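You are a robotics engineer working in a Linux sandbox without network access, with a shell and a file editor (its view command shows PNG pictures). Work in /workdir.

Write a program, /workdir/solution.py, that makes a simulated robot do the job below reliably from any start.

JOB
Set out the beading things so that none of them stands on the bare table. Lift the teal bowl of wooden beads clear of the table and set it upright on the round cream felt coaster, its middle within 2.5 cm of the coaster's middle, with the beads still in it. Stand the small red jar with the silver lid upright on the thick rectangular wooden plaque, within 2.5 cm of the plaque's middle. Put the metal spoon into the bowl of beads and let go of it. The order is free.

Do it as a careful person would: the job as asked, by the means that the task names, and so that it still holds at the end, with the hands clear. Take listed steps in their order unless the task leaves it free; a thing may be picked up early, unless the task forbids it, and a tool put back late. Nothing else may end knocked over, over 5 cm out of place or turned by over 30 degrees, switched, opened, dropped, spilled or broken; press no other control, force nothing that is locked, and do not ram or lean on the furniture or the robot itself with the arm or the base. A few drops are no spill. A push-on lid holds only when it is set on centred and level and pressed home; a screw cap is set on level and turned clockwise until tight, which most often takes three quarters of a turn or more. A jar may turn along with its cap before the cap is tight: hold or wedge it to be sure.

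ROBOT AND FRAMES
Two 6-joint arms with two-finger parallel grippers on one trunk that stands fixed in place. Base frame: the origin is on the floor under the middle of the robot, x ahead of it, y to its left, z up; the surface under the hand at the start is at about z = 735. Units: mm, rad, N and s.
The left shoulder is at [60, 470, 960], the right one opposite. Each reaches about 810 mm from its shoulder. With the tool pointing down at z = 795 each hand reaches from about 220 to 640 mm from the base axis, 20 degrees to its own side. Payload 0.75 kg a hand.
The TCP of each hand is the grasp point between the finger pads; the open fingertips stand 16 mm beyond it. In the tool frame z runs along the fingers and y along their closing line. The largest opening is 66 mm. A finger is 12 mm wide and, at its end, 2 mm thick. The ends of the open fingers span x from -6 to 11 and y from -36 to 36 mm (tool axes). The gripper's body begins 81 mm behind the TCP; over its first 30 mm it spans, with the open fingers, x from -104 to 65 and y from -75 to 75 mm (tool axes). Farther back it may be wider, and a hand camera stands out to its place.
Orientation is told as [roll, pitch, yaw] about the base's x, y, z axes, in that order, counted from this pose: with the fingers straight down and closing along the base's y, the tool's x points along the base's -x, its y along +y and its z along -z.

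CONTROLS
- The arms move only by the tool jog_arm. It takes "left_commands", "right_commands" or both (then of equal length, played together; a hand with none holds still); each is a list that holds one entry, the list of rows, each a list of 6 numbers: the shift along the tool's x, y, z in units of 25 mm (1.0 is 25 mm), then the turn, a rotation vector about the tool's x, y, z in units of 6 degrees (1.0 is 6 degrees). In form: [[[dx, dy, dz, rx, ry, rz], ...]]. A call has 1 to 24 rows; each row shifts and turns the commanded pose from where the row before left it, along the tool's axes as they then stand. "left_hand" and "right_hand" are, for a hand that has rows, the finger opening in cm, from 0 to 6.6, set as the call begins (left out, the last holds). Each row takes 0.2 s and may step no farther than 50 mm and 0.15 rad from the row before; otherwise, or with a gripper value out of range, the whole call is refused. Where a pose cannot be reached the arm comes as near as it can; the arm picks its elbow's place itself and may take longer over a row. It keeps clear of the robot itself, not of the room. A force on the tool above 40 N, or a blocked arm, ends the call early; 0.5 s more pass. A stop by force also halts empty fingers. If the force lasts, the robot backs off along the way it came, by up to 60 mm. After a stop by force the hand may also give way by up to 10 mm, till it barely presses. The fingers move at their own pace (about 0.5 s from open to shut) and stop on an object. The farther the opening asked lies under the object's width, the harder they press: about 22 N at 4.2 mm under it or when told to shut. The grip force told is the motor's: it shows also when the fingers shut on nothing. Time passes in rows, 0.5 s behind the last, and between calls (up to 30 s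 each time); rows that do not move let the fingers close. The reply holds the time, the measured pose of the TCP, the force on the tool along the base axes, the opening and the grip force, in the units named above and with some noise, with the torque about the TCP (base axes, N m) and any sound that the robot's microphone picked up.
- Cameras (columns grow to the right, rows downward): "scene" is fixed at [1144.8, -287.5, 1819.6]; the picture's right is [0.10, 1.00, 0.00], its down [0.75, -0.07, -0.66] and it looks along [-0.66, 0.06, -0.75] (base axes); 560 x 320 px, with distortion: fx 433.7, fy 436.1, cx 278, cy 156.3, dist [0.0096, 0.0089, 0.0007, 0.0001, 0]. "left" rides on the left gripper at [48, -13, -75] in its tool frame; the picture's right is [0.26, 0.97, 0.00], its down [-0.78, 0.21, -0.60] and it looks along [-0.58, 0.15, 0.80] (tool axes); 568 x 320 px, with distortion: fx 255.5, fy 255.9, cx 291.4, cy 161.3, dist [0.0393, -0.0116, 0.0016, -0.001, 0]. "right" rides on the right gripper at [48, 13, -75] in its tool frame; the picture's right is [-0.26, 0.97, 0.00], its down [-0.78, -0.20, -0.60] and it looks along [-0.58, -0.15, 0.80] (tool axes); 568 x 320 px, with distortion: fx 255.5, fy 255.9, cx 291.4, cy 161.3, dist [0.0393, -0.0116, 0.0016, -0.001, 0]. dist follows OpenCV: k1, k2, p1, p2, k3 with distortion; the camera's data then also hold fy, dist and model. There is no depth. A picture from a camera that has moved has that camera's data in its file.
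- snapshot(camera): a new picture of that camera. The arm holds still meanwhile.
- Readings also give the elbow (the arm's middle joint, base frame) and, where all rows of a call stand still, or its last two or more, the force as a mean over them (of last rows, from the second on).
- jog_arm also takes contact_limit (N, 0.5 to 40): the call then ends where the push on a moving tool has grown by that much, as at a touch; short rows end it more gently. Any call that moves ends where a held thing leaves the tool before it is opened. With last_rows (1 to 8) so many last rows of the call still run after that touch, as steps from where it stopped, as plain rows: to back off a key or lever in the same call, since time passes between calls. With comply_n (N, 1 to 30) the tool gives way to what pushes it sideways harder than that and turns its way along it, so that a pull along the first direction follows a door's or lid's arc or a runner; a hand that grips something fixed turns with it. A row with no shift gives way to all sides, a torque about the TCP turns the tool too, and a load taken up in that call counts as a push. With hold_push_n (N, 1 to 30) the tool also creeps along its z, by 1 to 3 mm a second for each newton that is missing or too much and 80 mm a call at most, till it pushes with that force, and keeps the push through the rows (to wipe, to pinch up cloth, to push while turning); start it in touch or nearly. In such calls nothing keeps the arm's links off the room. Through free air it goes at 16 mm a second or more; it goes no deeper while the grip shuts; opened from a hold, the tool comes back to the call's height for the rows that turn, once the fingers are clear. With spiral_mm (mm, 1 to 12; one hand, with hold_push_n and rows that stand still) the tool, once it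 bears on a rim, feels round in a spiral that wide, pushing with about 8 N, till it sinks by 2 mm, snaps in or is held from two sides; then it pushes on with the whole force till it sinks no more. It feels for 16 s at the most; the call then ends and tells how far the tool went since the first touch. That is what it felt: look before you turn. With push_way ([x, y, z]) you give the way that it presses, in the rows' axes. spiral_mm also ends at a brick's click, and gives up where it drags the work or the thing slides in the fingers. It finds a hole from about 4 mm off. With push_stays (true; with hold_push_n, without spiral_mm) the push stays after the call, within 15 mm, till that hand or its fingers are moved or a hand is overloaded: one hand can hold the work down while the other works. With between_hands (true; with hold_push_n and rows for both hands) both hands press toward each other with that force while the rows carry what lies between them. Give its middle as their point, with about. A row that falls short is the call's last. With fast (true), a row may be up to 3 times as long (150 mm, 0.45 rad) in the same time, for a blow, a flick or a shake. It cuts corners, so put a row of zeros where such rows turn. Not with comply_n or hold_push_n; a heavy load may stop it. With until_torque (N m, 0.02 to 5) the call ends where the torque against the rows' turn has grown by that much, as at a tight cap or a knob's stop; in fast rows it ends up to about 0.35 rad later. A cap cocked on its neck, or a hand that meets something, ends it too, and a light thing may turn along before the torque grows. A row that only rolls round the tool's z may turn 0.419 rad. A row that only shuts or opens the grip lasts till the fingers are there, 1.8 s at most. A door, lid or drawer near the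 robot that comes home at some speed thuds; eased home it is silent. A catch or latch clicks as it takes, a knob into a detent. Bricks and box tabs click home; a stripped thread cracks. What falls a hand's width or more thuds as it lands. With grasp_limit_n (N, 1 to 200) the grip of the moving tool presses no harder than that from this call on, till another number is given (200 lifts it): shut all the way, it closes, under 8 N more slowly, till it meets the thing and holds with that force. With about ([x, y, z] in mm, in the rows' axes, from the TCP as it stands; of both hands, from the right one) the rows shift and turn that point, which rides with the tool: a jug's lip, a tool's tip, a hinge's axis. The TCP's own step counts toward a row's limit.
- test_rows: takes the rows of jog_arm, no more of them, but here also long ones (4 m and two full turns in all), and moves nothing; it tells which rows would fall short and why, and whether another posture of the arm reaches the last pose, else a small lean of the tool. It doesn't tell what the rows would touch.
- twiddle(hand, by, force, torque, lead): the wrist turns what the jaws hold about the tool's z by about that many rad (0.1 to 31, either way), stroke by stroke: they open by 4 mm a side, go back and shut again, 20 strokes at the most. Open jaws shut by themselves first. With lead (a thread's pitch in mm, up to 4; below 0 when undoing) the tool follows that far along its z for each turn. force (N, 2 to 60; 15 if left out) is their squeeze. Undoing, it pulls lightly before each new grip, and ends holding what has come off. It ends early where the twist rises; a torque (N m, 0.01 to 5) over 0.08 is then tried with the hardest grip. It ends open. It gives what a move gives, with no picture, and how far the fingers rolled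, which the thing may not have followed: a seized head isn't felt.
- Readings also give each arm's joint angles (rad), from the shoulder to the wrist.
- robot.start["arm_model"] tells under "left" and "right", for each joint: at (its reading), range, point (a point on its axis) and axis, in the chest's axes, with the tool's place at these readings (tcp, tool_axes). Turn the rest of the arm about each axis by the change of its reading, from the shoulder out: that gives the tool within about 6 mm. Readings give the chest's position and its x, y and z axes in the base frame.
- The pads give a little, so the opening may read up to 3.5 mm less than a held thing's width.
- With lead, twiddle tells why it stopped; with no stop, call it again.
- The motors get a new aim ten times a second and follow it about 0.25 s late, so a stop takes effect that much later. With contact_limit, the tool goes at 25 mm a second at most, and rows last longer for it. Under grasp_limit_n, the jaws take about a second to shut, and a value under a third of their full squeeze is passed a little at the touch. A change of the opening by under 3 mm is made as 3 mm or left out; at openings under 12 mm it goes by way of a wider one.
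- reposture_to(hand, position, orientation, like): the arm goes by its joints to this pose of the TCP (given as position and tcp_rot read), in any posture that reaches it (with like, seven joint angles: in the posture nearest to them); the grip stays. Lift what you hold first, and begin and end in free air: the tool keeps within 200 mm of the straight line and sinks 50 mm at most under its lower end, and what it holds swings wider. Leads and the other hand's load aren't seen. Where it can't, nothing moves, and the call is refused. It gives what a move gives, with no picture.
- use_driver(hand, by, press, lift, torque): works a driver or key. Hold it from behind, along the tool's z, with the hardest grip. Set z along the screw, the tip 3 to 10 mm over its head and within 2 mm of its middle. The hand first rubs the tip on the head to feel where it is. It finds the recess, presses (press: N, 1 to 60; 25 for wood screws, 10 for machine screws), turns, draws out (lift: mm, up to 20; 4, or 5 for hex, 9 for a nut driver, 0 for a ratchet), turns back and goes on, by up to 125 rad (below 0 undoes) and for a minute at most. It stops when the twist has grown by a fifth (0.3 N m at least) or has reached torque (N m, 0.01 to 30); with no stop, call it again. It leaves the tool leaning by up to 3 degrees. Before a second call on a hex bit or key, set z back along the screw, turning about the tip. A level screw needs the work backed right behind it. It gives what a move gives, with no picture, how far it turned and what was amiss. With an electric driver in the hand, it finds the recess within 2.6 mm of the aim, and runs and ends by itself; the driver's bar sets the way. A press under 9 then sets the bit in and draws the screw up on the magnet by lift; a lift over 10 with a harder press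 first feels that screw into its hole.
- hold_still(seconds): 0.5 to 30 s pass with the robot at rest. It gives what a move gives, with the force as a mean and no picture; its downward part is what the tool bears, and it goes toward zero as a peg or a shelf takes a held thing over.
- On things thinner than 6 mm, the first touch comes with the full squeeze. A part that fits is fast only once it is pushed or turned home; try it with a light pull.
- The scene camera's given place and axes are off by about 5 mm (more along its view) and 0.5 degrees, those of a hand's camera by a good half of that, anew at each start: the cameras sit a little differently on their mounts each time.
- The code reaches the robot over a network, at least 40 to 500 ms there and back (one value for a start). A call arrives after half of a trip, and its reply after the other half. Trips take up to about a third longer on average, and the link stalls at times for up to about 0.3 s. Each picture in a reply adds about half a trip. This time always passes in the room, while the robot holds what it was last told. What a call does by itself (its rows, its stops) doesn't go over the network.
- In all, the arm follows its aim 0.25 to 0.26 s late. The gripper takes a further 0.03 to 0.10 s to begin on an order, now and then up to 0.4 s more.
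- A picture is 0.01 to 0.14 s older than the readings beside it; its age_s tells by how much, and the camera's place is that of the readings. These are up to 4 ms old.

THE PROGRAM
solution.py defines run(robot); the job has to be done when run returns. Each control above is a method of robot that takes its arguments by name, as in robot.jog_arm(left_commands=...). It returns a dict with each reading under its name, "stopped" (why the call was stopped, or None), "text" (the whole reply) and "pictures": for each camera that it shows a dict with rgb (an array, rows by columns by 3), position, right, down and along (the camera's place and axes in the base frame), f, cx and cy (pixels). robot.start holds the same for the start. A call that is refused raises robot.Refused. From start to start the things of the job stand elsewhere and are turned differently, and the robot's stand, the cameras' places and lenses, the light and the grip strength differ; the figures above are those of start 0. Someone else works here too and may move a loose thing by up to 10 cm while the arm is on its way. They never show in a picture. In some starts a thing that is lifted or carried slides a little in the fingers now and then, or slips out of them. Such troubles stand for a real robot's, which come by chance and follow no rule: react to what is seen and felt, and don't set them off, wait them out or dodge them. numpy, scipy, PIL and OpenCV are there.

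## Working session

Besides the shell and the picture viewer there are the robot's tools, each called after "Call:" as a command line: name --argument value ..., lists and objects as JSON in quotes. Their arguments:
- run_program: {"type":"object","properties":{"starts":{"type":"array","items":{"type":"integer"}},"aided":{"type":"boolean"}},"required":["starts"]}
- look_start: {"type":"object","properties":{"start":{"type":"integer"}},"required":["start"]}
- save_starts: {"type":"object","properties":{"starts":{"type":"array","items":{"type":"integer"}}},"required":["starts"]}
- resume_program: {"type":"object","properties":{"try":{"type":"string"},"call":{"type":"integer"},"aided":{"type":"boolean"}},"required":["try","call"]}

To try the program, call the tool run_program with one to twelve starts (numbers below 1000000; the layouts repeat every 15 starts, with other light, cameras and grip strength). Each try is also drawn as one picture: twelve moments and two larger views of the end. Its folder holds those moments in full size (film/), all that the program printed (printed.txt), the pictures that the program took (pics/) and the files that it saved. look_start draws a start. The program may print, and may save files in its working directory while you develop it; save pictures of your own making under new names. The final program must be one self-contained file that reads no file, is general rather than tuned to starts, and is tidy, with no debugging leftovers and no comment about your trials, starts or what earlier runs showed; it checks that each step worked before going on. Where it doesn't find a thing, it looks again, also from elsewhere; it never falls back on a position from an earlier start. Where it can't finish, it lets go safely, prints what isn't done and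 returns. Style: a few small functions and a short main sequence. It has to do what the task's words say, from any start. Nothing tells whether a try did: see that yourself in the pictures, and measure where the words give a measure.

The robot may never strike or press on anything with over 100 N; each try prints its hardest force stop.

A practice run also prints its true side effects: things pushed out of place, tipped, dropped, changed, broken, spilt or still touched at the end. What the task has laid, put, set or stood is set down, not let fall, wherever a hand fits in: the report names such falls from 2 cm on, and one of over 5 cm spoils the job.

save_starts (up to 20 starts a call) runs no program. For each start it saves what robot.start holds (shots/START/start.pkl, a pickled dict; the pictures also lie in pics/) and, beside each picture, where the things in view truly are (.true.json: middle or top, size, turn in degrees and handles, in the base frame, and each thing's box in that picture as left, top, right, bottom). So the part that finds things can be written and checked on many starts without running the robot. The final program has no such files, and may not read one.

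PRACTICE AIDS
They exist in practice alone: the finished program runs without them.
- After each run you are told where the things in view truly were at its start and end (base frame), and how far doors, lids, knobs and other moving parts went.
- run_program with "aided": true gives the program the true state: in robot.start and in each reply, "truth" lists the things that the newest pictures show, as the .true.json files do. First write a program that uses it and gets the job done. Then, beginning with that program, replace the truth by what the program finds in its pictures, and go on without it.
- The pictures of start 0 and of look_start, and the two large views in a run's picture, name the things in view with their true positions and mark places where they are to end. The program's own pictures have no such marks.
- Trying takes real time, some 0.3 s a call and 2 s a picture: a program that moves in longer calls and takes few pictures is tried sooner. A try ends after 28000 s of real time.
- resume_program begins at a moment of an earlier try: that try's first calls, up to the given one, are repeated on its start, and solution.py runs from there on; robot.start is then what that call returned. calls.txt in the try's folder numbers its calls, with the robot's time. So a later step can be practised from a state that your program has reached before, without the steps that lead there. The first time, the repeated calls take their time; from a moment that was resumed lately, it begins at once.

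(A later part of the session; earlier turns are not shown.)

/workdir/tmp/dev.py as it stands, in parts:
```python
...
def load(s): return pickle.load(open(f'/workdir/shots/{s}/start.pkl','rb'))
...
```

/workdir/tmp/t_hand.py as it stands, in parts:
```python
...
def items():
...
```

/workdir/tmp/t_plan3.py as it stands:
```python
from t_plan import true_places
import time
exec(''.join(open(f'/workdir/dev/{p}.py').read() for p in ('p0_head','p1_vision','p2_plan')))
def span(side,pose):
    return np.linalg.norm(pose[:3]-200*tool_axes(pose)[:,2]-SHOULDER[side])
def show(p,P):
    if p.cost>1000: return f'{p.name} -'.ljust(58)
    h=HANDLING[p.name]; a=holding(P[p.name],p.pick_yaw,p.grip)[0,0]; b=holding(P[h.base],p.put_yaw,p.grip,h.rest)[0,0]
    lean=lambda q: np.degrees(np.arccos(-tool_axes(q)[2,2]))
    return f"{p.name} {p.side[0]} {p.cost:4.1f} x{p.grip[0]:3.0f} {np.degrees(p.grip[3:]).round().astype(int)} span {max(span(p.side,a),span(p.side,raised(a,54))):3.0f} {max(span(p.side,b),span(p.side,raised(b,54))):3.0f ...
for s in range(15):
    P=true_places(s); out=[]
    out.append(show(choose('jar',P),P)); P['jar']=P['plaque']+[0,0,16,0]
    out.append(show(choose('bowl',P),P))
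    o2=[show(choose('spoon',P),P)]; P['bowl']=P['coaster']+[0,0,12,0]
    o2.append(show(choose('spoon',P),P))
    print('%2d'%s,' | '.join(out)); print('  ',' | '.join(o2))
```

```bash
cd /workdir && cat dev/p3_job.py dev/p9_dev.py dev/build.py
```

```text
# ---------------------------------------------------------------- acting

class Trouble(Exception):
    """A step did not go as planned: look again and start it anew."""


class Arm:
    def __init__(self, robot, side):
        self.robot, self.side, self.reading = robot, side, robot.start
        out = np.sign(SHOULDER[side][1])
        self.home = np.r_[330, out * 446, 1070, 0, rad(-25), out * rad(-20)]
        self.lookout = np.r_[330, out * 170, 1070, 0, rad(5), out * rad(-20)]

    @property
    def pose(self):
        yaw, roll, pitch = Rotation.from_euler("xyz", self.reading[self.side + "_tcp_rot"]).as_euler("ZXY")
        return np.r_[self.reading[self.side + "_position"], roll, pitch, yaw]

    def holds(self, name):
        low, high = HANDLING[name].held
        return low < self.reading[self.side + "_grip_width"] < high and self.reading[self.side + "_grip_force"] > 8

    def jog(self, rows, **options):
        try:
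            self.reading = self.robot.jog_arm(**{self.side + "_commands": [rows.tolist()]}, **options)
        except self.robot.Refused as refusal:
            raise Trouble(refusal)
        if self.reading["stopped"]:
            raise Trouble(self.reading["stopped"])

    def grip(self, opening):
        """Sets the fingers. A stop by force halts them, so that is tried again."""
        for _ in range(3):
            with suppress(Trouble):
                return self.jog(np.zeros((4, 6)), **{self.side + "_hand": opening / 10})
        raise Trouble("the fingers do not move")

    def follow(self, path, pace=20):
        """Runs through the poses, at up to pace mm a row."""
        poses = [self.pose]
        for goal in path:
            change = abs(polar(self.side, goal) - polar(self.side, poses[-1]))
            count = max(np.linalg.norm((goal - poses[-1])[:3]) / pace, (change[0] + change[3:].sum()) / 0.13)
            poses.extend(between(self.side, poses[-1], goal, int(count) + 1)[1:])
        axes = tool_axes(poses)
        inward = axes[:-1].transpose(0, 2, 1)
        rows = np.hstack([np.einsum("nij,nj->ni", inward, np.diff(poses, axis=0)[:, :3]) / 25,
                          Rotation.from_matrix(inward @ axes[1:]).as_rotvec() / rad(6)])
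        for part in np.array_split(rows, (len(rows) + 23) // 24):
            self.jog(part)

    def move(self, goal, within):
        """Goes to a near pose, and makes up for what the joints' friction swallows."""
        for _ in range(4):
            if np.linalg.norm((goal - self.pose)[:3]) < within:
                return
            self.follow([goal], 12)
        if np.linalg.norm((goal - self.pose)[:3]) > within + 8:
            raise Trouble("the hand did not arrive")

    def travel(self, goal, places, load=None, within=10):
        if np.linalg.norm((goal - self.pose)[:3]) > within:
            self.follow(route(self.side, self.pose, goal, places, load)[1:], 20 if load else 35)
            self.move(goal, within)

    def step(self, over, rise):
        """A short step up or down that also steers the hand over a pose."""
        error = np.r_[(over - self.pose)[:2], 0, wrap(over - self.pose)[3:]]
        self.follow([raised(self.pose + 0.4 * error, rise)])

    def lower(self, goal, beyond):
        """Steps down over the goal till something bears the hand, or it is that far beyond the goal."""
        heights, forces = [self.pose[2]], []
        while heights[-1] > goal[2] - beyond and len(heights) < 60:
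            self.step(goal, -3)
            heights.append(self.pose[2])
            if heights[0] - heights[-1] > 4 or len(heights) > 9:  # the joints' slack is taken up
                forces.append(self.reading[self.side + "_wrist_force"][2])
                steps, push = (3, 7) if heights[-1] < goal[2] + 8 else (5, 14)
                stalled = len(forces) > steps and heights[-1 - steps] - heights[-1] < 0.8 * steps
                if stalled or forces[-1] > np.median(forces) + push:
                    break
        log("lower", np.round(np.array(heights[-7:]) - goal[2], 1), np.array(forces[-5:]), np.median(forces), len(heights))  # DEV

    def withdraw(self):
        """Rises straight up till the fingers are above the things."""
        start = self.pose
        for _ in range(24):
            if self.pose[2] < TABLE + 110:
                self.step(start, 7)

    def view(self):
        picture = self.robot.snapshot(camera=self.side)["pictures"][self.side]
        return View(picture, backed(self.pose, -16)[:3])


class Room:
    """Where the things are, as far as the cameras have shown."""

    def __init__(self, robot):
        self.robot, self.arms = robot, {side: Arm(robot, side) for side in SHOULDER}
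        self.places, self.scene = {}, None
        self.offset = np.zeros(4)  # from the scene camera's reckoning to the hand's
        self.setbacks, self.spoon_handled = 0, False

    def undone(self):
        def done(name, base):
            if name == "spoon":
                return "handle" in self.places
            return {name, base} <= set(self.places) and apart(self.places[name], self.places[base]) < 17

        return [name for name, handling in HANDLING.items() if not done(name, handling.base)]

    def search(self, view, name):
        """The best place of a thing in a view, on the table or on its base, and its score."""
        spots = grid(self.places[name], 128, 128, 4) if name in self.places else WORKTOP
        if view.fingertips is not None:
            spots = spots[np.hypot(*(spots - view.fingertips[:2]).T) < 430]
        for other, place in without(self.places, name, "handle").items():
            if other == "caddy" or name == "spoon":
                view.blank(place, BULK[other])
            if {name, other} not in ({"jar", "plaque"}, {"bowl", "coaster"}):
                spots = spots[np.hypot(*(spots - place[:2]).T) > BULK[other][0][0] - 5]
        place, score = view.find(LOOKS[name], spots, TABLE)
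        base = self.places.get(HANDLING[name].base) if name in ("jar", "bowl") else None
        if place is not None and base is not None and apart(place, base) < 55:
            place, score = view.find(LOOKS[name], grid(place, 24, 24, 4), TABLE + HANDLING[name].rest[2])
        log("search", name, place, round(score, 2))  # DEV
        return place, score

    def note(self, view, names):
        """Finds the things in a view. A known one counts as moved only where it shows clearly better elsewhere."""
        moved = False
        for name in names:
            look, known = LOOKS[name], self.places.get(name)
            place, score = self.search(view, name)
            if known is None and score > look.least * max(0.75, 1 - 0.04 * self.setbacks):
                self.places[name] = place
            elif known is not None and score > max(look.least, view.match(look, np.r_[known, 0, 0][None])[0] + 0.15):
                if apart(place, known) > 10 or (name == "spoon" and abs(wrap(place - known)[3]) > 0.2):
                    self.forget(name)
                    self.places[name], moved = place, True
        return moved

    def forget(self, name):
        self.places = without(self.places, name, "handle" if name == "bowl" else name)

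    def glance(self, *names):
        """Takes a scene picture. True if one of the things has moved."""
        picture = self.robot.snapshot(camera="scene")["pictures"]["scene"]
        self.scene = View({**picture, "position": picture["position"] + self.offset[:3]})
        return self.note(self.scene, names)

    def sight(self, arm, name, place, reach):
        """The thing's place as the hand's camera shows it, within reach of where it is expected."""
        look = LOOKS[name]
        yaws = place[3] + rad(np.arange(-15, 16, 5)) if look.period else None
        found, score = arm.view().find(look, grid(place, reach, reach, 3), place[2], yaws)
        log("sight", name, found, round(score, 2))  # DEV
        if score < 0.7 * look.least:
            self.forget(name)
            raise Trouble(f"the {name} is not where it should be")
        return np.r_[found[:2], place[2], found[3] if look.period else place[3]]

    def shift(self, step):
        """Shifts all places, and with them the scene camera's reckoning."""
        step = step * [1, 1, 0, 0]
        self.places = {name: place + step for name, place in self.places.items()}
        self.offset = self.offset + step

    def park(self):
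        for arm in self.arms.values():
            arm.withdraw()
            if arm.reading[arm.side + "_grip_width"] < 60:
                arm.grip(66)
            arm.travel(arm.home, self.places, within=25)

    def look_around(self, names):
        """Looks with the hands' cameras for those things that the scene camera does not show."""
        left, right = self.arms.values()
        for arm, pose in ((left, left.home), (left, left.lookout), (right, right.lookout), (right, right.home)):
            missing = [name for name in names if name not in self.places]
            if missing and (pose is arm.lookout or missing == ["caddy"]):
                arm.travel(pose + [0, 0, 0, 0, 0, 0.4 * np.sin(2 * self.setbacks)], self.places, within=25)
                self.note(arm.view(), missing)
                self.park()

    def peek(self):
        """Looks into the bowl from above for the spoon."""
        bowl = self.places["bowl"]
        plan = choose("bowl", self.places, [bowl], whim=self.setbacks)
        arm = self.arms[plan.side]
        arm.travel(viewpoint(holding(bowl, plan.pick_yaw, plan.grip)[0, 0], bowl, FAR), self.places)
        place, score = arm.view().find(LOOKS["handle"], grid(bowl, 21, 21, 3), bowl[2])
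        log("peek", None if place is None else place - bowl * [1, 1, 1, 0], round(score, 2))  # DEV
        if score > LOOKS["handle"].least:
            self.places["handle"] = place - 70 * np.r_[np.cos(place[3]), np.sin(place[3]), 0, 0]
        self.park()

    def survey(self):
        """With the hands out of the way, looks for all things."""
        self.park()
        self.glance(*{"caddy"} - set(self.places))
        self.look_around(["caddy"])
        self.note(self.scene, ["plaque", "jar", "bowl", "coaster"])
        self.look_around(["plaque", "jar", "bowl", "coaster"])
        if self.spoon_handled and "bowl" in self.places and not {"spoon", "handle"} & set(self.places):
            self.peek()
        if "handle" not in self.places:
            self.note(self.scene, ["spoon"])
            self.look_around(["spoon"])

    def free_spots(self, name):
        """Places on the bare table, well away from the other things."""
        spots = grid(np.array([450.0, 0.0]), 150, 400, 50)
        spots = np.c_[spots, np.full(len(spots), TABLE), np.zeros((len(spots), 3))]
        bare = self.scene.match(LOOKS["bare table"], spots) > LOOKS["bare table"].least
        return spots[bare & (clearance(spots[:, None, :3], 85, without(self.places, name)) > 0), :4]


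def best_plan(room, name, sides=tuple(SHOULDER)):
    """The way to the thing's base; or to a free spot, if it covers that base or the move is easier in two grips."""
    places, base = room.places, HANDLING[name].base
    if {name, base} - set(places):
        raise Trouble(f"the {name} or the {base} is not to be seen")
    covers = name != "spoon" and apart(places[name], places[base]) < BULK[name][0][0] + 45
    plan = choose(name, places, sides=sides, whim=room.setbacks)
    if (covers or plan.cost > 12) and len(room.free_spots(name)):
        first = choose(name, places, room.free_spots(name), whim=room.setbacks)
        second = choose(name, {**places, name: np.r_[first.spot[:3], first.put_yaw]})
        if covers or first.cost + second.cost + 3 < min(plan.cost, INFEASIBLE):
            plan = first
    log("plan", plan.name, plan.side, round(plan.cost, 1), plan.grip[:3], np.degrees([*plan.grip[3:], plan.pick_yaw, plan.put_yaw]), plan.spot, "off", room.offset)  # DEV
    if plan.cost > INFEASIBLE:
        raise Trouble(f"the {name} is out of reach")
    return plan


def prepare(room, name):
    """Plans a move, and makes it exact by a close look at the base with the hand that is to do it."""
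    plan = best_plan(room, name)
    if plan.spot is not None:
        return plan
    arm, (place, pose) = room.arms[plan.side], goal_of(plan, room.places)
    arm.travel(viewpoint(pose, place, NEAR), room.places)
    room.shift(room.sight(arm, HANDLING[name].base, place, 42) - place)
    plan = best_plan(room, name, [plan.side])
    if plan.side != arm.side:
        room.park()
    return plan


def goal_of(plan, places):
    """The place on which the thing is to be set, and the hand's pose that does so."""
    handling = HANDLING[plan.name]
    place, rest = (places[handling.base], handling.rest) if plan.spot is None else (plan.spot, (0, 0, 0, 0))
    return place, holding(place, plan.put_yaw, plan.grip, rest)[0, 0]


def take(room, arm, plan):
    """Closes in on the thing under the hand's camera and grips it. Returns the hand's pose."""
    name, place = plan.name, room.places[plan.name]

    def pose():
        return holding(place, place[3] if name == "spoon" else plan.pick_yaw, plan.grip)[0, 0]

    arm.travel(viewpoint(pose(), place, FAR), room.places)
    if room.glance(HANDLING[name].base, name):
        raise Trouble("something has been moved")
    place = room.sight(arm, name, place, 48)
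    arm.move(viewpoint(pose(), place, NEAR), within=6)
    place = room.sight(arm, name, place, 18)
    arm.grip(HANDLING[name].opening)
    arm.move(raised(pose(), NEAR), within=6)
    if name == "spoon":
        arm.lower(raised(pose(), 20 * abs(np.sin(plan.grip[3]))), 18)  # till the lower finger meets the table
        arm.grip(14)
        arm.step(arm.pose, -3)
    else:
        arm.lower(pose(), -1.5)
    log("grasp", name, pose(), arm.pose - pose())  # DEV
    if arm.pose[2] > pose()[2] + 20:
        raise Trouble(f"the fingers have landed on the {name}")
    arm.grip(0)
    return pose()


def deliver(room, arm, plan):
    """Lifts the gripped thing, carries it over its goal and sets it down."""
    name = plan.name

    def check_grip():
        if not arm.holds(name):
            raise Trouble(f"the {name} is not in the fingers")

    check_grip()
    arm.move(raised(arm.pose, CARRY), within=6)
    for _ in range(3):
        check_grip()
        pose = goal_of(plan, room.places)[1]
        arm.travel(raised(pose, HOVER), room.places, plan, within=5)
        if not room.glance(HANDLING[name].base):
            break
    check_grip()
    arm.lower(pose, 3 if name == "spoon" and plan.spot is None else 12)
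    log("put", name, pose, arm.pose - pose)  # DEV


def put_back(room, arm, plan, pose):
    """After a mishap, sets what the hand still holds down where it was taken, or else where it is."""
    with suppress(Trouble):
        arm.travel(raised(pose, HOVER), room.places, plan)
    with suppress(Trouble):
        arm.lower(np.r_[arm.pose[:2], pose[2], arm.pose[3:]], 12)


def transfer(room, plan):
    """Moves a thing as planned, lets go of it and looks where it came to rest."""
    name, arm = plan.name, room.arms[plan.side]
    pose = take(room, arm, plan)
    try:
        deliver(room, arm, plan)
    except Trouble:
        if arm.holds(name):
            put_back(room, arm, plan, pose)
        raise
    finally:
        room.forget(name)
        room.spoon_handled |= name == "spoon"
        arm.grip(HANDLING[name].opening)
    arm.withdraw()
    if plan.spot is not None or name != "spoon":
        place = goal_of(plan, room.places)[0]
        place = np.r_[place[:2], TABLE + HANDLING[name].rest[2] * (plan.spot is None), plan.put_yaw]
        arm.move(viewpoint(arm.pose, place, 15), within=15)
        room.places[name] = room.sight(arm, name, place, 36)


def run(robot):
    room = Room(robot)
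    room.note(View(robot.start["pictures"]["scene"]), ["caddy"])
    for _ in range(14):
        try:
            room.survey()
            if not room.undone():
                return
            transfer(room, prepare(room, room.undone()[0]))
        except Trouble as trouble:
            print("Trying again:", trouble)
            room.setbacks += 1
            room.shift(-room.offset)
    with suppress(Trouble):
        room.park()
    print("Not done:", ", ".join(room.undone()))


# ---- development hooks
import json, time as _time
_LOG, _TRUTH, _PICS = [], {}, []
_NM = {'wood bead bowl': 'bowl', 'bead jar': 'jar', 'wool coaster': 'coaster', 'wooden plaque': 'plaque', 'bead spoon': 'spoon', 'turning tool caddy basket': 'caddy'}
np.set_printoptions(precision=2, suppress=True, linewidth=250)


def log(*words):
    extra = ''
    if words[0] in ('sight', 'search') and words[2] is not None and words[1] in _TRUTH:
        t = _TRUTH[words[1]]
        extra = f" err {np.round(words[2][:2] - t['centre'][:2], 1)} z {words[2][2] - t.get('foot_top_z', [735])[0]:.1f} tyaw {t.get('yaw')}"
    print(*words, extra)


class _Proxy:
    def __init__(self, robot):
        self._robot, self.start, self.Refused, self.n, self.last = robot, robot.start, robot.Refused, 0, robot.start
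        self._see(robot.start)

    def _see(self, reply):
        for t in reply.get('truth') or []:
            if t['name'] in _NM:
                n = _NM[t['name']]
                old = _TRUTH.get(n)
                _TRUTH[n] = t
        return reply

    def snapshot(self, camera):
        self.n += 1
        reply = self._see(self._robot.snapshot(camera=camera))
        _PICS.append(dict(n=self.n, camera=camera, truth=dict(_TRUTH), seen=[_NM[t['name']] for t in reply.get('truth') or [] if t['name'] in _NM],
                          reading={k: v for k, v in self.last.items() if k.endswith(('position', 'tcp_rot', 'width', 'grip_force'))}))
        print(f"#{self.n} snap {camera}", {k: (*[int(x) for x in v['centre']], v.get('tilt')) for k, v in _TRUTH.items() if k != 'caddy'} if camera == 'scene' else '')
        return reply

    def jog_arm(self, **kw):
        self.n += 1
        reply = self.last = self._see(self._robot.jog_arm(**kw))
        s = 'left' if 'left_commands' in kw else 'right'
        held = ''
        if reply[s + '_grip_force'] > 8:
            p = np.array(reply[s + '_position'])
            near = min((k for k in ('jar', 'bowl', 'spoon') if k in _TRUTH), key=lambda k: np.linalg.norm(_TRUTH[k]['centre'] - p), default=None)
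            if near:
                R = Rotation.from_euler('xyz', reply[s + '_tcp_rot']).as_matrix() * [-1, 1, -1]
                held = f"HELD {near} {np.round(R.T @ (_TRUTH[near]['centre'] - p))} tilt {_TRUTH[near].get('tilt')}"
        sound = [f'{k}={v}' for k, v in reply.items() if 'sound' in k or 'hear' in k]
        print(f"  #{self.n} {s[0]} t{reply['clock']} n{len(kw[s + '_commands'][0])}", reply[s + '_position'], np.degrees(reply[s + '_tcp_rot']).round().astype(int),
              'F', reply[s + '_wrist_force'], 'w', reply[s + '_grip_width'], reply[s + '_grip_force'], held, *sound, 'STOP ' + reply['stopped'] if reply['stopped'] else '')
        return reply


_run = run


def run(robot):
    try:
        _run(_Proxy(robot))
    finally:
        json.dump(_PICS, open('pics.json', 'w'), default=lambda o: np.asarray(o).tolist())
    print('\n' * 1500)


def lookouts(room):
    room.park()
    arm = room.arms['left']
    arm.view(); arm.grip(0); arm.view(); arm.grip(66)
    arm.travel(arm.lookout, room.places, within=25); arm.view()
import sys
final = len(sys.argv) > 1
s = ''.join(open(f'/workdir/dev/{p}.py').read() for p in ('p0_head', 'p1_vision', 'p2_plan', 'p3_job'))
if final: s = ''.join(l for l in s.splitlines(True) if not l.rstrip().endswith('# DEV'))
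else: s += open('/workdir/dev/p9_dev.py').read()
open('/workdir/solution.py', 'w').write(s)
print(len(s.splitlines()), 'lines')
```

```bash
cd /workdir && ls; ls tmp; ls -d */ | head -50; cat tmp/sm.py tmp/lg.py; python tmp/sm.py 013 | head -250
```

```text
dev
dev_v1
pics
runs
shots
solution.py
start0
tmp
a.py
crop.py
dev.py
exp_lib.py
lg.py
m.png
m0.png
m1.png
m2.png
mont.py
mont2.py
p1_a.py
p1_b.py
p1_c.py
pv.py
sm.py
t_cad.py
t_cad2.py
t_cad3.py
t_cad4.py
t_err.py
t_fit.py
t_h.py
t_hand.py
t_look.py
t_mask.py
t_mask2.py
t_note.py
t_note2.py
t_plan.py
t_plan2.py
t_plan3.py
t_plan4.py
t_vis.py
v.py
v1.py
dev/
dev_v1/
pics/
runs/
shots/
start0/
tmp/
# one-screen summary of runs: sm.py PREFIX
import sys,glob,re,json,numpy as np
for d in sorted(glob.glob(f'/workdir/runs/{sys.argv[1]}*'),key=lambda d:int(d.split('start')[-1])):
    L=[l.rstrip() for l in open(d+'/printed.txt') if l.strip()]; n=0; out=[]; fmax=0; last=None
    for l in L:
        m=re.match(r'\s*#(\d+)',l)
        if m: n=int(m.group(1))
        l=re.sub(r' +',' ',l).replace('[ ','[').replace(' ]',']').replace(', ',',')
        w=l.split()
        if l.startswith('plan'): 
            x=f"{w[1]}/{w[2][0]}{float(w[3]):.0f}"+('' if 'None' in l else '*')
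            if out and out[-1].startswith('\n  '+w[1]) and out[-1].count(' ')==2: out.pop()
            out.append('\n  '+x)
        elif l.startswith('sight'):
            m=re.search(r'\] ([-\d.]+) ?(err (\[.*?\]))?',l); out.append(f"{w[1][:2]}:{m.group(1) if m else 'none'}"+(str(np.round([float(v) for v in m.group(3)[1:-1].split()]).astype(int).tolist()).replace(' ','') if m and m.group(3) else ''))
        elif l.startswith(('grasp','put')): out.append(f"{w[0]}{float(re.findall(r'\[(.*?)\]',l)[1].split()[2]):+.0f}")
        elif l.startswith('peek'): out.append('peek:'+w[-1])
        elif l.startswith(('Trying','Not done','Trace')): out.append(f'<<{n} {l[:110]}>>')
        elif 'sound' in l: out.append(f'<<{n} {l[l.index("sound"):][:60]}>>')
        m=re.search(r' F \[(.*?)\]',l)
        if m: fmax=max(fmax,np.linalg.norm([float(v) for v in m.group(1).split(',')]))
        if 'snap scene' in l: last=l
    T=eval(last[last.index('{'):]) if last and '{' in last else {}
    e=lambda a,b: f"{np.hypot(T[a][0]-T[b][0],T[a][1]-T[b][1]):.0f}" if a in T and b in T else '?'
    print(d.split('/')[-1],f"calls {n} Fmax {fmax:.0f} jar {e('jar','plaque')} bowl {e('bowl','coaster')} spoon {e('spoon','bowl')}",*out)
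import sys,re,glob
# usage: lg.py RUN [from to]  : condensed; with range: full lines
d=glob.glob(f'/workdir/runs/{sys.argv[1]}')[0]; L=[l.rstrip() for l in open(d+'/printed.txt') if l.strip()]
n=0
for l in L:
    m=re.match(r'\s*#(\d+)',l)
    if m: n=int(m.group(1))
    l=re.sub(r'np\.float64\(([-\d.]+?\.\d\d)\d*\)',r'\1',l); l=re.sub(r' +',' ',l).replace('[ ','[').replace(' ]',']').replace(', ',',')
    if len(sys.argv)>3:
        if int(sys.argv[2])<=n<=int(sys.argv[3]) and not l.startswith('search'): print(l[:200])
    elif not l.startswith((' #','#','search')) or 'STOP' in l or 'sound' in l: print(n,l[:200])
013_start3 calls 650 Fmax 33 jar 7 bowl 11 spoon 26 
  jar/r6 pl:1.05[0,5] 
  jar/r6 ja:0.92[5,10] ja:none <<15 Trying again: the jar is not where it should be>> 
  jar/r6 pl:1.1[0,4] 
  jar/r6 ja:0.91[3,16] ja:0.78[-1,15] grasp+0 put+14 ja:0.89[3,11] 
  bowl/r0 co:0.82[8,-4] 
  bowl/r1 bo:1.08[-5,15] bo:0.95[-9,16] grasp-3 put-9 bo:0.97[-2,17] 
  bowl/r2* bo:1.05[5,14] bo:0.93[2,12] grasp-0 put+1 bo:0.94[2,-5] 
  bowl/r1 co:0.83[10,-5] 
  bowl/r1 bo:0.95[6,12] bo:0.78[2,12] grasp-0 put-4 bo:0.95[-2,16] 
  bowl/r2* bo:1.09[6,6] bo:0.96[6,7] grasp+2 put+1 bo:0.96[3,-1] 
  bowl/r0 co:0.79[3,-1] 
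  bowl/r0 bo:1.05[-1,-2] bo:0.94[0,-5] grasp-0 put-6 bo:0.96[0,-2] 
  spoon/l5* sp:1.29[6,-2] sp:1.27[6,0] grasp+2 put+5 sp:1.11[-8,-2] 
  spoon/r2 bo:0.96[-1,13] 
  spoon/r2 sp:1.45[1,24] sp:1.37[-3,24] grasp+1 put-3 peek:1.18
013_start5 calls 224 Fmax 28 jar 14 bowl 2 spoon 411 
  jar/r2 pl:1.02[-8,-5] 
  jar/r2 ja:0.87[-4,14] ja:none <<14 Trying again: the jar is not where it should be>> 
  jar/r2 pl:1.03[-7,1] 
  jar/r1 ja:0.81[8,7] ja:0.87[7,3] grasp+0 put-4 ja:0.73[-1,-7] 
  bowl/r0 co:0.86[9,2] 
  bowl/r1 bo:0.86[-1,-2] bo:0.86[1,1] grasp+1 put-4 bo:0.86[11,-1] 
  spoon/r12* sp:1.47[-5,0] sp:1.44[1,-6] grasp+7 <<198 Trying again: the spoon is not in the fingers>> peek:0.99
013_start8 calls 177 Fmax 21 jar 3 bowl 13 spoon 291 
  jar/r1 pl:1.03[-5,-2] 
  jar/r1 ja:0.76[-9,-4] ja:0.89[-4,-5] grasp-0 put+0 ja:0.81[3,-3] 
  bowl/r0 co:0.88[1,-12] 
  bowl/r0 bo:0.9[1,-9] bo:0.85[6,-8] grasp-0 put-4 bo:0.91[4,-6] 
  spoon/l1021 <<166 Trying again: the spoon is out of reach>> 
  spoon/l1022 <<167 Trying again: the spoon is out of reach>> 
  spoon/l1022 <<168 Trying again: the spoon is out of reach>> 
  spoon/l1024 <<169 Trying again: the spoon is out of reach>> 
  spoon/l1025 <<170 Trying again: the spoon is out of reach>> 
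  spoon/l1022 <<171 Trying again: the spoon is out of reach>> 
  spoon/l1022 <<172 Trying again: the spoon is out of reach>> 
  spoon/l1025 <<173 Trying again: the spoon is out of reach>> 
  spoon/l1028 <<174 Trying again: the spoon is out of reach>> 
  spoon/l1024 <<175 Trying again: the spoon is out of reach>> 
  spoon/l1025 <<176 Trying again: the spoon is out of reach>> 
  spoon/l1021 <<177 Trying again: the spoon is out of reach>> <<177 Not done: spoon>>
013_start14 calls 300 Fmax 35 jar 8 bowl 7 spoon 26 
  jar/r2 pl:1.09[10,1] 
  jar/r2 ja:0.86[8,0] ja:0.98[5,2] grasp+1 put+0 ja:0.77[8,2] 
  bowl/r1 co:0.82[3,-7] 
  bowl/r1 bo:0.98[6,3] bo:0.92[3,2] grasp+0 put-2 bo:0.93[2,-1] 
  spoon/l19* sp:1.39[10,-13] sp:1.17[13,-8] grasp+9 put+11 sp:1.23[-6,-19] 
  spoon/r2 bo:0.93[2,1] 
  spoon/r2 sp:1.31[4,2] sp:1.3[1,0] grasp+0 put-4 peek:1.38
013_start49 calls 396 Fmax 30 jar 3 bowl 12 spoon 315 
  jar/r1 pl:1.12[0,2] 
  jar/r1 ja:0.86[0,1] ja:0.97[0,-1] grasp-2 put+39 ja:0.78[6,0] 
  jar/r3* ja:0.71[7,2] ja:0.75[5,0] grasp-1 put-4 ja:0.96[-4,-1] 
  jar/r1 pl:1.11[0,-1] 
  jar/r1 ja:0.97[6,2] ja:1.04[5,0] grasp+0 put+1 ja:0.8[5,0] 
  bowl/r0 co:0.79[7,-5] 
  bowl/r0 bo:0.99[5,2] bo:0.99[4,1] grasp-1 put+14 bo:0.83[5,1] 
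  spoon/l4390 <<293 Trying again: the spoon is out of reach>> 
  spoon/l1017 <<294 Trying again: the spoon is out of reach>> 
  spoon/l1017 <<295 Trying again: the spoon is out of reach>> 
  spoon/l1022 <<296 Trying again: the spoon is out of reach>> 
  spoon/l12* sp:1.33[7,-1] sp:1.4[6,-2] grasp+7 put+8 sp:0.99[10,-8] 
  spoon/r9* <<390 Trying again: something has been moved>> 
  spoon/r1014 <<393 Trying again: the spoon is out of reach>> 
  spoon/r1014 <<394 Trying again: the spoon is out of reach>> 
  spoon/r1014 <<395 Trying again: the spoon is out of reach>> 
  spoon/r1015 <<396 Trying again: the spoon is out of reach>> <<396 Not done: spoon>>
013_start58 calls 329 Fmax 31 jar 2 bowl 2 spoon 32 <<14 Trying again: the jar or the plaque is not to be seen>> 
  jar/r3 pl:1.14[2,-4] 
  jar/r3 ja:1.03[6,5] ja:0.97[5,1] grasp-0 put-4 ja:0.87[6,-5] 
  bowl/l1 co:0.8[6,-6] 
  bowl/l1 bo:1.18[-10,-8] bo:1.1[-11,-10] grasp-0 put+2 bo:0.91[5,-11] 
  spoon/l4 bo:0.75[-1,-8] 
  spoon/l4 sp:1.45[-1,-10] sp:1.45[-1,-6] grasp-1 put-3 peek:0.7 <<271 Trying again: the spoon or the bowl is not to be seen>> peek:0.71 <<285 Trying again: the spoon or the bowl is not to be seen>> peek:0.94 <<297 Trying again: the spoon or the bowl is not to be seen>> peek:0.7 <<311 Trying again: the spoon or the bowl is not to be seen>> peek:0.7 <<325 Trying again: the spoon or the bowl is not to be seen>> peek:1.19
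```

View /workdir/start0/pics/000_scene.png

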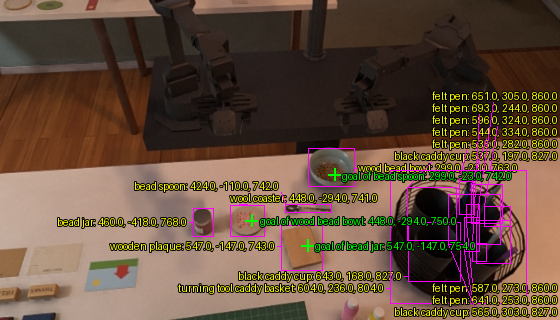

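```bash
cd /workdir && python tmp/lg.py 013_start8 | head -40; grep -n "search" runs/013_start8/printed.txt | head -30; cat tmp/t_plan4.py; cat tmp/t_hand.py; cat tmp/t_fit.py
```

```text
14 plan jar right 1.3 [3.88 0. 40.51] [0. -15. 0. 315. 15.] None off [0. 0. 0. 0.]
16 sight plaque [533.18 -145.55 735.7 2.1] 1.03 err [-4.8 -2.5] z 0.7 tyaw 122.0
16 plan jar right 1.3 [3.88 0. 40.51] [0. -15. 0. 315. 15.] None off [-11.45 3.64 0. 0.]
19 sight jar [342.19 -353.74 736.8 -0.24] 0.76 err [-8.8 -3.7] z 1.8 tyaw -139.0
21 sight jar [347.53 -355.05 737.33 -0.01] 0.89 err [-3.5 -5.1] z 2.3 tyaw -139.0
45 lower [18. 15.1 12.2 9.5 6.7 2.8 -0.] [5.9 5.9 6.1 5.9 6.] 5.9 23
45 grasp jar [350.28 -357.8 775.51 0. -0.26 -0.79] [-1.78 -0. -0.01 -0.01 0. 0.]
68 lower [8.9 6.2 3.5 0.7 0.7 0.4 0.3] [5. 5.8 7.1 9.4 11.3] 3.85 18
68 put jar [536.93 -144.54 791.51 0. -0.26 0.26] [2.37 1.84 0.29 0. -0.02 0.01]
84 sight jar [539.06 -144.23 752.79 -0.21] 0.81 err [3.1 -3.2] z 1.8 tyaw -82.0
86 plan bowl right 0.5 [0. -64. 43.] [16. 0. 0. 0. 15.] None off [-11.45 3.64 0. 0.]
89 sight coaster [313.01 -128.64 739.71 0.09] 0.88 err [1. -11.6] z 4.7 tyaw 96.0
89 plan bowl right 0.5 [0. -64. 43.] [16. 0. 0. 0. 15.] None off [-4.09 -1.48 0. 0.]
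92 sight bowl [360.81 20.65 738.55 0.05] 0.9 err [0.8 -9.3] z 3.6 tyaw 81.0
96 sight bowl [366.3 21.87 732.8 -0.21] 0.85 err [6.3 -8.1] z -2.2 tyaw 81.0
123 lower [20.7 18.4 13.8 9.9 6.2 3. -0.] [4.9 5.1 4.2 4.3 4.6] 4.9 26
123 grasp bowl [366.3 -42.13 773.83 0.28 0. -0.] [-0.6 -1.47 -0.03 -0.01 0. -0.]
148 lower [10.2 6.7 4.6 1.4 -1.5 -3.3 -3.9] [6.1 6.3 6.7 7. 13.8] 3.5 19
148 put bowl [329.58 -190.45 790. 0.28 0. 0.26] [0.72 -0.15 -3.9 -0. -0. 0.]
162 sight bowl [312.91 -135.72 751.96 -0.07] 0.91 err [3.9 -5.7] z 5.0 tyaw 96.0
166 plan spoon left 1021.3 [13.26 5.8 13.02] [-24. 27. 0. 157.51 105.] None off [-4.09 -1.48 0. 0.]
166 Trying again: the spoon is out of reach
167 plan spoon left 1021.8 [13.26 5.8 13.02] [-24. 27. 0. 157.51 105.] None off [0. 0. 0. 0.]
167 Trying again: the spoon is out of reach
168 plan spoon left 1021.8 [13.26 5.8 13.02] [-24. 27. 0. 157.51 105.] None off [0. 0. 0. 0.]
168 Trying again: the spoon is out of reach
169 plan spoon left 1023.6 [13.26 5.8 13.02] [-24. 27. 0. 157.51 45.] None off [0. 0. 0. 0.]
169 Trying again: the spoon is out of reach
170 plan spoon left 1025.2 [13.26 5.8 13.02] [-24. 27. 0. 157.51 105.] None off [0. 0. 0. 0.]
170 Trying again: the spoon is out of reach
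171 plan spoon left 1021.6 [13.26 5.8 13.02] [-24. 27. 0. 157.51 105.] None off [0. 0. 0. 0.]
171 Trying again: the spoon is out of reach
172 plan spoon left 1022.0 [13.26 5.8 13.02] [-24. 27. 0. 157.51 105.] None off [0. 0. 0. 0.]
172 Trying again: the spoon is out of reach
173 plan spoon left 1025.4 [13.26 7.55 12.09] [-32. 27. 0. 157.51 105.] None off [0. 0. 0. 0.]
173 Trying again: the spoon is out of reach
174 plan spoon left 1028.1 [13.26 5.8 13.02] [-24. 27. 0. 157.51 105.] None off [0. 0. 0. 0.]
174 Trying again: the spoon is out of reach
175 plan spoon left 1023.6 [13.26 5.8 13.02] [-24. 27. 0. 157.51 45.] None off [0. 0. 0. 0.]
175 Trying again: the spoon is out of reach
1:search caddy [254.47  19.3  735.     0.1 ] 0.26  err [-399.5 -265.7] z 0.0 tyaw None
6:search caddy [ 237.92 -565.58  735.      0.  ] 0.29  err [-416.1 -850.6] z 0.0 tyaw None
8:search caddy [617.67 289.77 733.44   0.14] 0.61  err [-36.3   4.8] z -1.6 tyaw None
9:search plaque [ 544.63 -149.19  735.      2.12] 1.29  err [ 6.6 -6.2] z 0.0 tyaw 122.0
10:search jar [ 400.58 -299.59  735.      0.2 ] 1.05  err [  4.6 -11.6] z 0.0 tyaw -141.0
11:search bowl [363.45  22.14 735.     0.34] 0.54  err [ 3.4 -7.9] z 0.0 tyaw 81.0
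12:search coaster [ 317.11 -127.16  735.     -0.1 ] 0.95  err [  5.1 -10.2] z 0.0 tyaw 96.0
16:search bowl [382.57  50.38 730.83  -0.18] 1.01  err [22.6 20.4] z -4.2 tyaw 81.0
19:search spoon [ 668.13 -548.85  735.      3.3 ] 0.5  err [ 145.1 -615.9] z 0.0 tyaw 156.0
22:search spoon [550.01  99.62 734.64   2.75] 1.47  err [27.  32.6] z -0.4 tyaw 156.0
32:search plaque [ 533.16 -145.49  735.      2.12] 1.28  err [-4.8 -2.5] z 0.0 tyaw 122.0
33:search jar [ 385.17 -301.34  735.      0.25] 1.02  err [-4.8 -4.3] z 0.0 tyaw -141.0
71:search plaque [ 533.2  -145.36  735.      2.12] 1.05  err [-4.8 -2.4] z 0.0 tyaw 122.0
110:search plaque [ 534.5  -145.03  735.      2.14] 0.98  err [-3.5 -2. ] z 0.0 tyaw 122.0
111:search jar [ 529.44 -145.84  751.     -0.22] 0.79  err [-6.6 -4.8] z 0.0 tyaw -82.0
112:search bowl [352.22  25.91 735.    -0.12] 0.55  err [-7.8 -4.1] z 0.0 tyaw 81.0
113:search coaster [ 304.55 -123.24  735.      0.31] 0.97  err [-7.4 -6.2] z 0.0 tyaw 96.0
114:search spoon [411.45 -18.51 735.     0.78] 0.43  err [-111.5  -85.5] z 0.0 tyaw 156.0
123:search coaster [ 312.9  -129.33  735.      0.18] 0.92  err [  0.9 -12.3] z 0.0 tyaw 96.0
124:search bowl [359.87  19.19 735.    -0.07] 0.54  err [ -0.1 -10.8] z 0.0 tyaw 81.0
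168:search coaster [ 312.79 -127.34  735.     -0.38] 0.42  err [  0.8 -10.3] z 0.0 tyaw 96.0
208:search plaque [ 543.23 -149.51  735.      2.18] 0.97  err [ 5.2 -6.5] z 0.0 tyaw 122.0
209:search jar [ 537.01 -150.88  751.      0.19] 0.8  err [ 1.  -9.9] z 0.0 tyaw -82.0
210:search bowl [ 308.31 -139.44  747.     -0.01] 1.04  err [-0.7 -9.4] z 0.0 tyaw 96.0
211:search coaster [310.86 -80.33 735.     0.22] 0.18  err [-1.1 36.7] z 0.0 tyaw 96.0
212:search spoon [629.33  10.79 735.     0.29] 0.27  err [106.3 -56.2] z 0.0 tyaw 156.0
216:search plaque [ 547.54 -147.61  735.      2.18] 0.98  err [ 9.5 -4.6] z 0.0 tyaw 122.0
217:search jar [ 540.98 -149.18  751.      0.11] 0.78  err [ 5.  -8.2] z 0.0 tyaw -82.0
218:search bowl [ 312.37 -137.91  747.      0.41] 1.04  err [ 3.4 -7.9] z 0.0 tyaw 96.0
219:search coaster [313.85 -78.1  735.     0.03] 0.19  err [ 1.9 38.9] z 0.0 tyaw 96.0
exec(open('t_plan3.py').read().split('for s in range(15)')[0])
for s in (4,5,7,14):
    P=true_places(s); P['jar']=P['plaque']+[0,0,16,0]; P['bowl']=P['coaster']+[0,0,12,0]
    print(s,{k:v.round(1).tolist() for k,v in P.items() if k in('spoon','bowl','caddy')})
    spots = grid(np.array([450.0, 0.0]), 150, 400, 50); spots = np.c_[spots, np.full(len(spots), TABLE), np.zeros((len(spots), 1))]
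    for side in SHOULDER:
        p=choose('spoon',P,spots[clearance(spots[:, None, :3], 85, without(P, 'spoon')) > 0],sides=[side])
        a=holding(P['spoon'],p.pick_yaw,p.grip)[0,0]
        print('  ',side,round(p.cost,1),p.grip[:3].round(),np.degrees(p.grip[3:]).round(),'span',span(side,a).round(),p.spot,np.degrees(p.put_yaw))
        Q=dict(P,spoon=np.r_[p.spot[:3],p.put_yaw]); print('      then',show(choose('spoon',Q),Q))
from t_h import *
import os
from multiprocessing import Pool
if len(sys.argv)>1: exec(open(sys.argv[1]).read())
def items():
    for d in sorted(glob.glob('/workdir/runs/*')):
        r=os.path.basename(d)
        if not os.path.exists(d+'/pics.json') or r.startswith('010'): continue
        for n,m in pics(r).items():
            if m['camera']=='scene' or 'bowl' not in m.get('seen',['bowl']) or 'bowl' not in m['truth']: continue
            b=tplace(m,'bowl'); t=tips(m)
            if apart(t,b)<110 and t[2]<930:
                s=m['truth']['spoon']; yield r,n,(apart(s['centre'],b)<50 and s['centre'][2]>760)
def one(a):
    r,n,full=a; m=pics(r)[n]; v=view(m); b=tplace(m,'bowl')
    b2,_=v.find(LOOKS['bowl'],grid(b,21,21,3),b[2]); b[:2]=b2[:2]
    f,sc=v.find(LOOKS['handle'],grid(b,21,21,3),b[2])
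    if f is None: return sc,None,0
    im=zoom(v,b,105,200,np.vstack([v.pixels(LOOKS['handle'],o,np.r_[f,0,0][None])[0] for o in LOOKS['handle'].outlines])[::2])
    cv2.putText(im,f'{r[:3]}/{r[9:]} {n} {sc:.2f}',(3,14),0,.45,(255,255,0),1)
    return sc,im,np.degrees(wrap(f[3]-tplace(m,'spoon')[3]))
if __name__=='__main__':
    cv2.setNumThreads(1); I=list(items()); Rs=Pool(2).map(one,I)
    pos=sorted([r for r,i in zip(Rs,I) if i[2]],key=lambda r:r[0]); neg=sorted([r for r,i in zip(Rs,I) if not i[2]],key=lambda r:-r[0])
    print('pos',[(round(r[0],2),round(r[2])) for r in pos]); print('neg',len(neg),[round(r[0],2) for r in neg[:12]])
    dev.grid([r[1] for r in pos[:14]+neg[:7] if r[1] is not None],7)
from t_h import *
# usage: t_fit.py RUN:n:name[:reach] ...   draws truth (green) and fit (yellow)
ims=[]
for a in sys.argv[1:]:
    r,n,name,*rest=a.split(':'); m=pics(r)[int(n)]; v=view(m); look=LOOKS[name]
    p=tplace(m,name if name!='handle' else 'bowl'); 
    if name=='handle': p[3]=tplace(m,'spoon')[3]
    if name=='spoon': p[2]=735
    reach=int(rest[0]) if rest else 42
    yaws=p[3]+rad(np.arange(-15,16,5)) if look.period and name!='handle' else None
    f,sc=v.find(look,grid(p,reach,reach,3),p[2],yaws); im=v.camera['rgb'].copy()
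    for q,col in ((p,(0,255,0)),(f,(255,255,0))):
        if q is None: continue
        for o in look.outlines:
            for u in v.pixels(look,o,np.r_[q,0,0][None])[0]: cv2.circle(im,(int(u[0]),int(u[1])),1,col,-1)
    cv2.putText(im,f'{r[4:]} {n} {sc:.2f} {np.round(f-p,1) if f is not None else ""}',(3,312),0,.5,(255,255,0),1); ims.append(im)
dev.grid(ims,2)
```

```bash
cd /workdir && python - <<'E'
import json,glob
for s in range(15):
    T={}
    for f in glob.glob(f'shots/{s}/**/*.true.json',recursive=True):
        d=json.load(open(f))
        for t in (d if isinstance(d,list) else d.get('things',d.get('truth',[]))):
            T[t['name']]=t
    nm={'wood bead bowl':'bowl','bead jar':'jar','wool coaster':'coaster','wooden plaque':'plaque','bead spoon':'spoon','turning tool caddy basket':'caddy'}
    print(s,{v:(*[int(x) for x in T[k]['centre'][:2]],T[k].get('yaw')) for k,v in nm.items() if k in T})
E
ls shots/0 shots/0/*; ls runs/013_start8 runs/013_start8/pics | head -60
```

```text
0 {'bowl': (299, -23, 97.0), 'jar': (460, -418, 44.0), 'coaster': (448, -294, 2.0), 'plaque': (547, -147, -171.0), 'spoon': (424, -110, -96.0), 'caddy': (604, 236, None)}
1 {'bowl': (326, 11, -151.0), 'jar': (328, -291, 145.0), 'coaster': (325, -173, 108.0), 'plaque': (523, -280, 125.0), 'spoon': (568, -46, 5.0), 'caddy': (604, 236, None)}
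2 {'bowl': (348, 48, -63.0), 'jar': (400, -335, -38.0), 'coaster': (321, -213, -146.0), 'plaque': (555, -266, 100.0), 'spoon': (521, -1, 106.0), 'caddy': (604, 286, None)}
3 {'bowl': (340, 50, -146.0), 'jar': (419, -302, 38.0), 'coaster': (312, -185, -180.0), 'plaque': (583, -27, 16.0), 'spoon': (530, 110, 148.0), 'caddy': (654, 335, None)}
4 {'bowl': (298, -53, 6.0), 'jar': (387, -343, 24.0), 'coaster': (305, -221, -180.0), 'plaque': (587, -216, -100.0), 'spoon': (560, 134, -131.0), 'caddy': (604, 335, None)}
5 {'bowl': (285, -38, 135.0), 'jar': (278, -415, 141.0), 'coaster': (395, -351, 103.0), 'plaque': (537, -281, 17.0), 'spoon': (527, 30, -85.0), 'caddy': (604, 235, None)}
6 {'bowl': (425, 157, 83.0), 'jar': (525, -238, -59.0), 'coaster': (334, -93, -17.0), 'plaque': (573, -57, -76.0), 'spoon': (583, 160, 66.0)}
7 {'bowl': (389, 100, -157.0), 'jar': (384, -213, -56.0), 'coaster': (371, -93, 80.0), 'plaque': (604, -260, -117.0), 'spoon': (639, -87, -151.0)}
8 {'bowl': (360, 30, 81.0), 'jar': (396, -288, -141.0), 'coaster': (312, -117, 96.0), 'plaque': (538, -143, 122.0), 'spoon': (523, 67, 156.0), 'caddy': (654, 285, None)}
9 {'bowl': (311, 171, -10.0), 'jar': (483, -305, -7.0), 'coaster': (373, -140, 91.0), 'plaque': (607, -204, 74.0), 'spoon': (566, 113, -138.0)}
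10 {'bowl': (345, 28, -178.0), 'jar': (421, -234, 51.0), 'coaster': (267, -241, 57.0), 'plaque': (600, -158, -15.0), 'spoon': (497, 92, 103.0)}
11 {'bowl': (387, 144, 129.0), 'jar': (423, -335, 83.0), 'coaster': (315, -127, -170.0), 'plaque': (572, -224, -157.0), 'spoon': (584, 91, 77.0), 'caddy': (654, 335, None)}
12 {'bowl': (349, 54, -38.0), 'jar': (307, -438, 88.0), 'coaster': (390, -291, 22.0), 'plaque': (597, -267, 27.0), 'spoon': (526, -5, 83.0), 'caddy': (604, 236, None)}
13 {'bowl': (270, 333, 178.0), 'jar': (446, -135, 64.0), 'coaster': (294, -43, -136.0), 'plaque': (505, 13, 100.0), 'spoon': (522, 288, -99.0), 'caddy': (604, 535, None)}
14 {'bowl': (264, 133, -110.0), 'jar': (377, -299, 57.0), 'coaster': (342, -192, 86.0), 'plaque': (585, -165, -115.0), 'spoon': (593, -9, 139.0), 'caddy': (604, 336, None)}
shots/0/start.pkl

shots/0:
pics
start.pkl

shots/0/pics:
000_left.json
000_left.png
000_left.true.json
000_right.json
000_right.png
000_right.true.json
000_scene.json
000_scene.png
000_scene.true.json
runs/013_start8:
calls.txt
film
film.png
pics
pics.json
printed.txt
solution.py

runs/013_start8/pics:
000_left.json
000_left.png
000_right.json
000_right.png
000_scene.json
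000_scene.png
005_scene.json
005_scene.png
006_left.json
006_left.png
010_left.json
010_left.png
016_left.json
016_left.png
021_right.json
021_right.png
024_scene.json
024_scene.png
025_right.json
025_right.png
027_right.json
027_right.png
063_scene.json
063_scene.png
100_right.json
100_right.png
103_scene.json
103_scene.png
107_right.json
107_right.png
109_scene.json
109_scene.png
110_right.json
110_right.png
114_right.json
114_right.png
152_scene.json
152_scene.png
186_right.json
186_right.png
191_scene.json
191_scene.png
192_scene.json
192_scene.png
193_scene.json
193_scene.png
194_scene.json
194_scene.png
195_scene.json
195_scene.png
```

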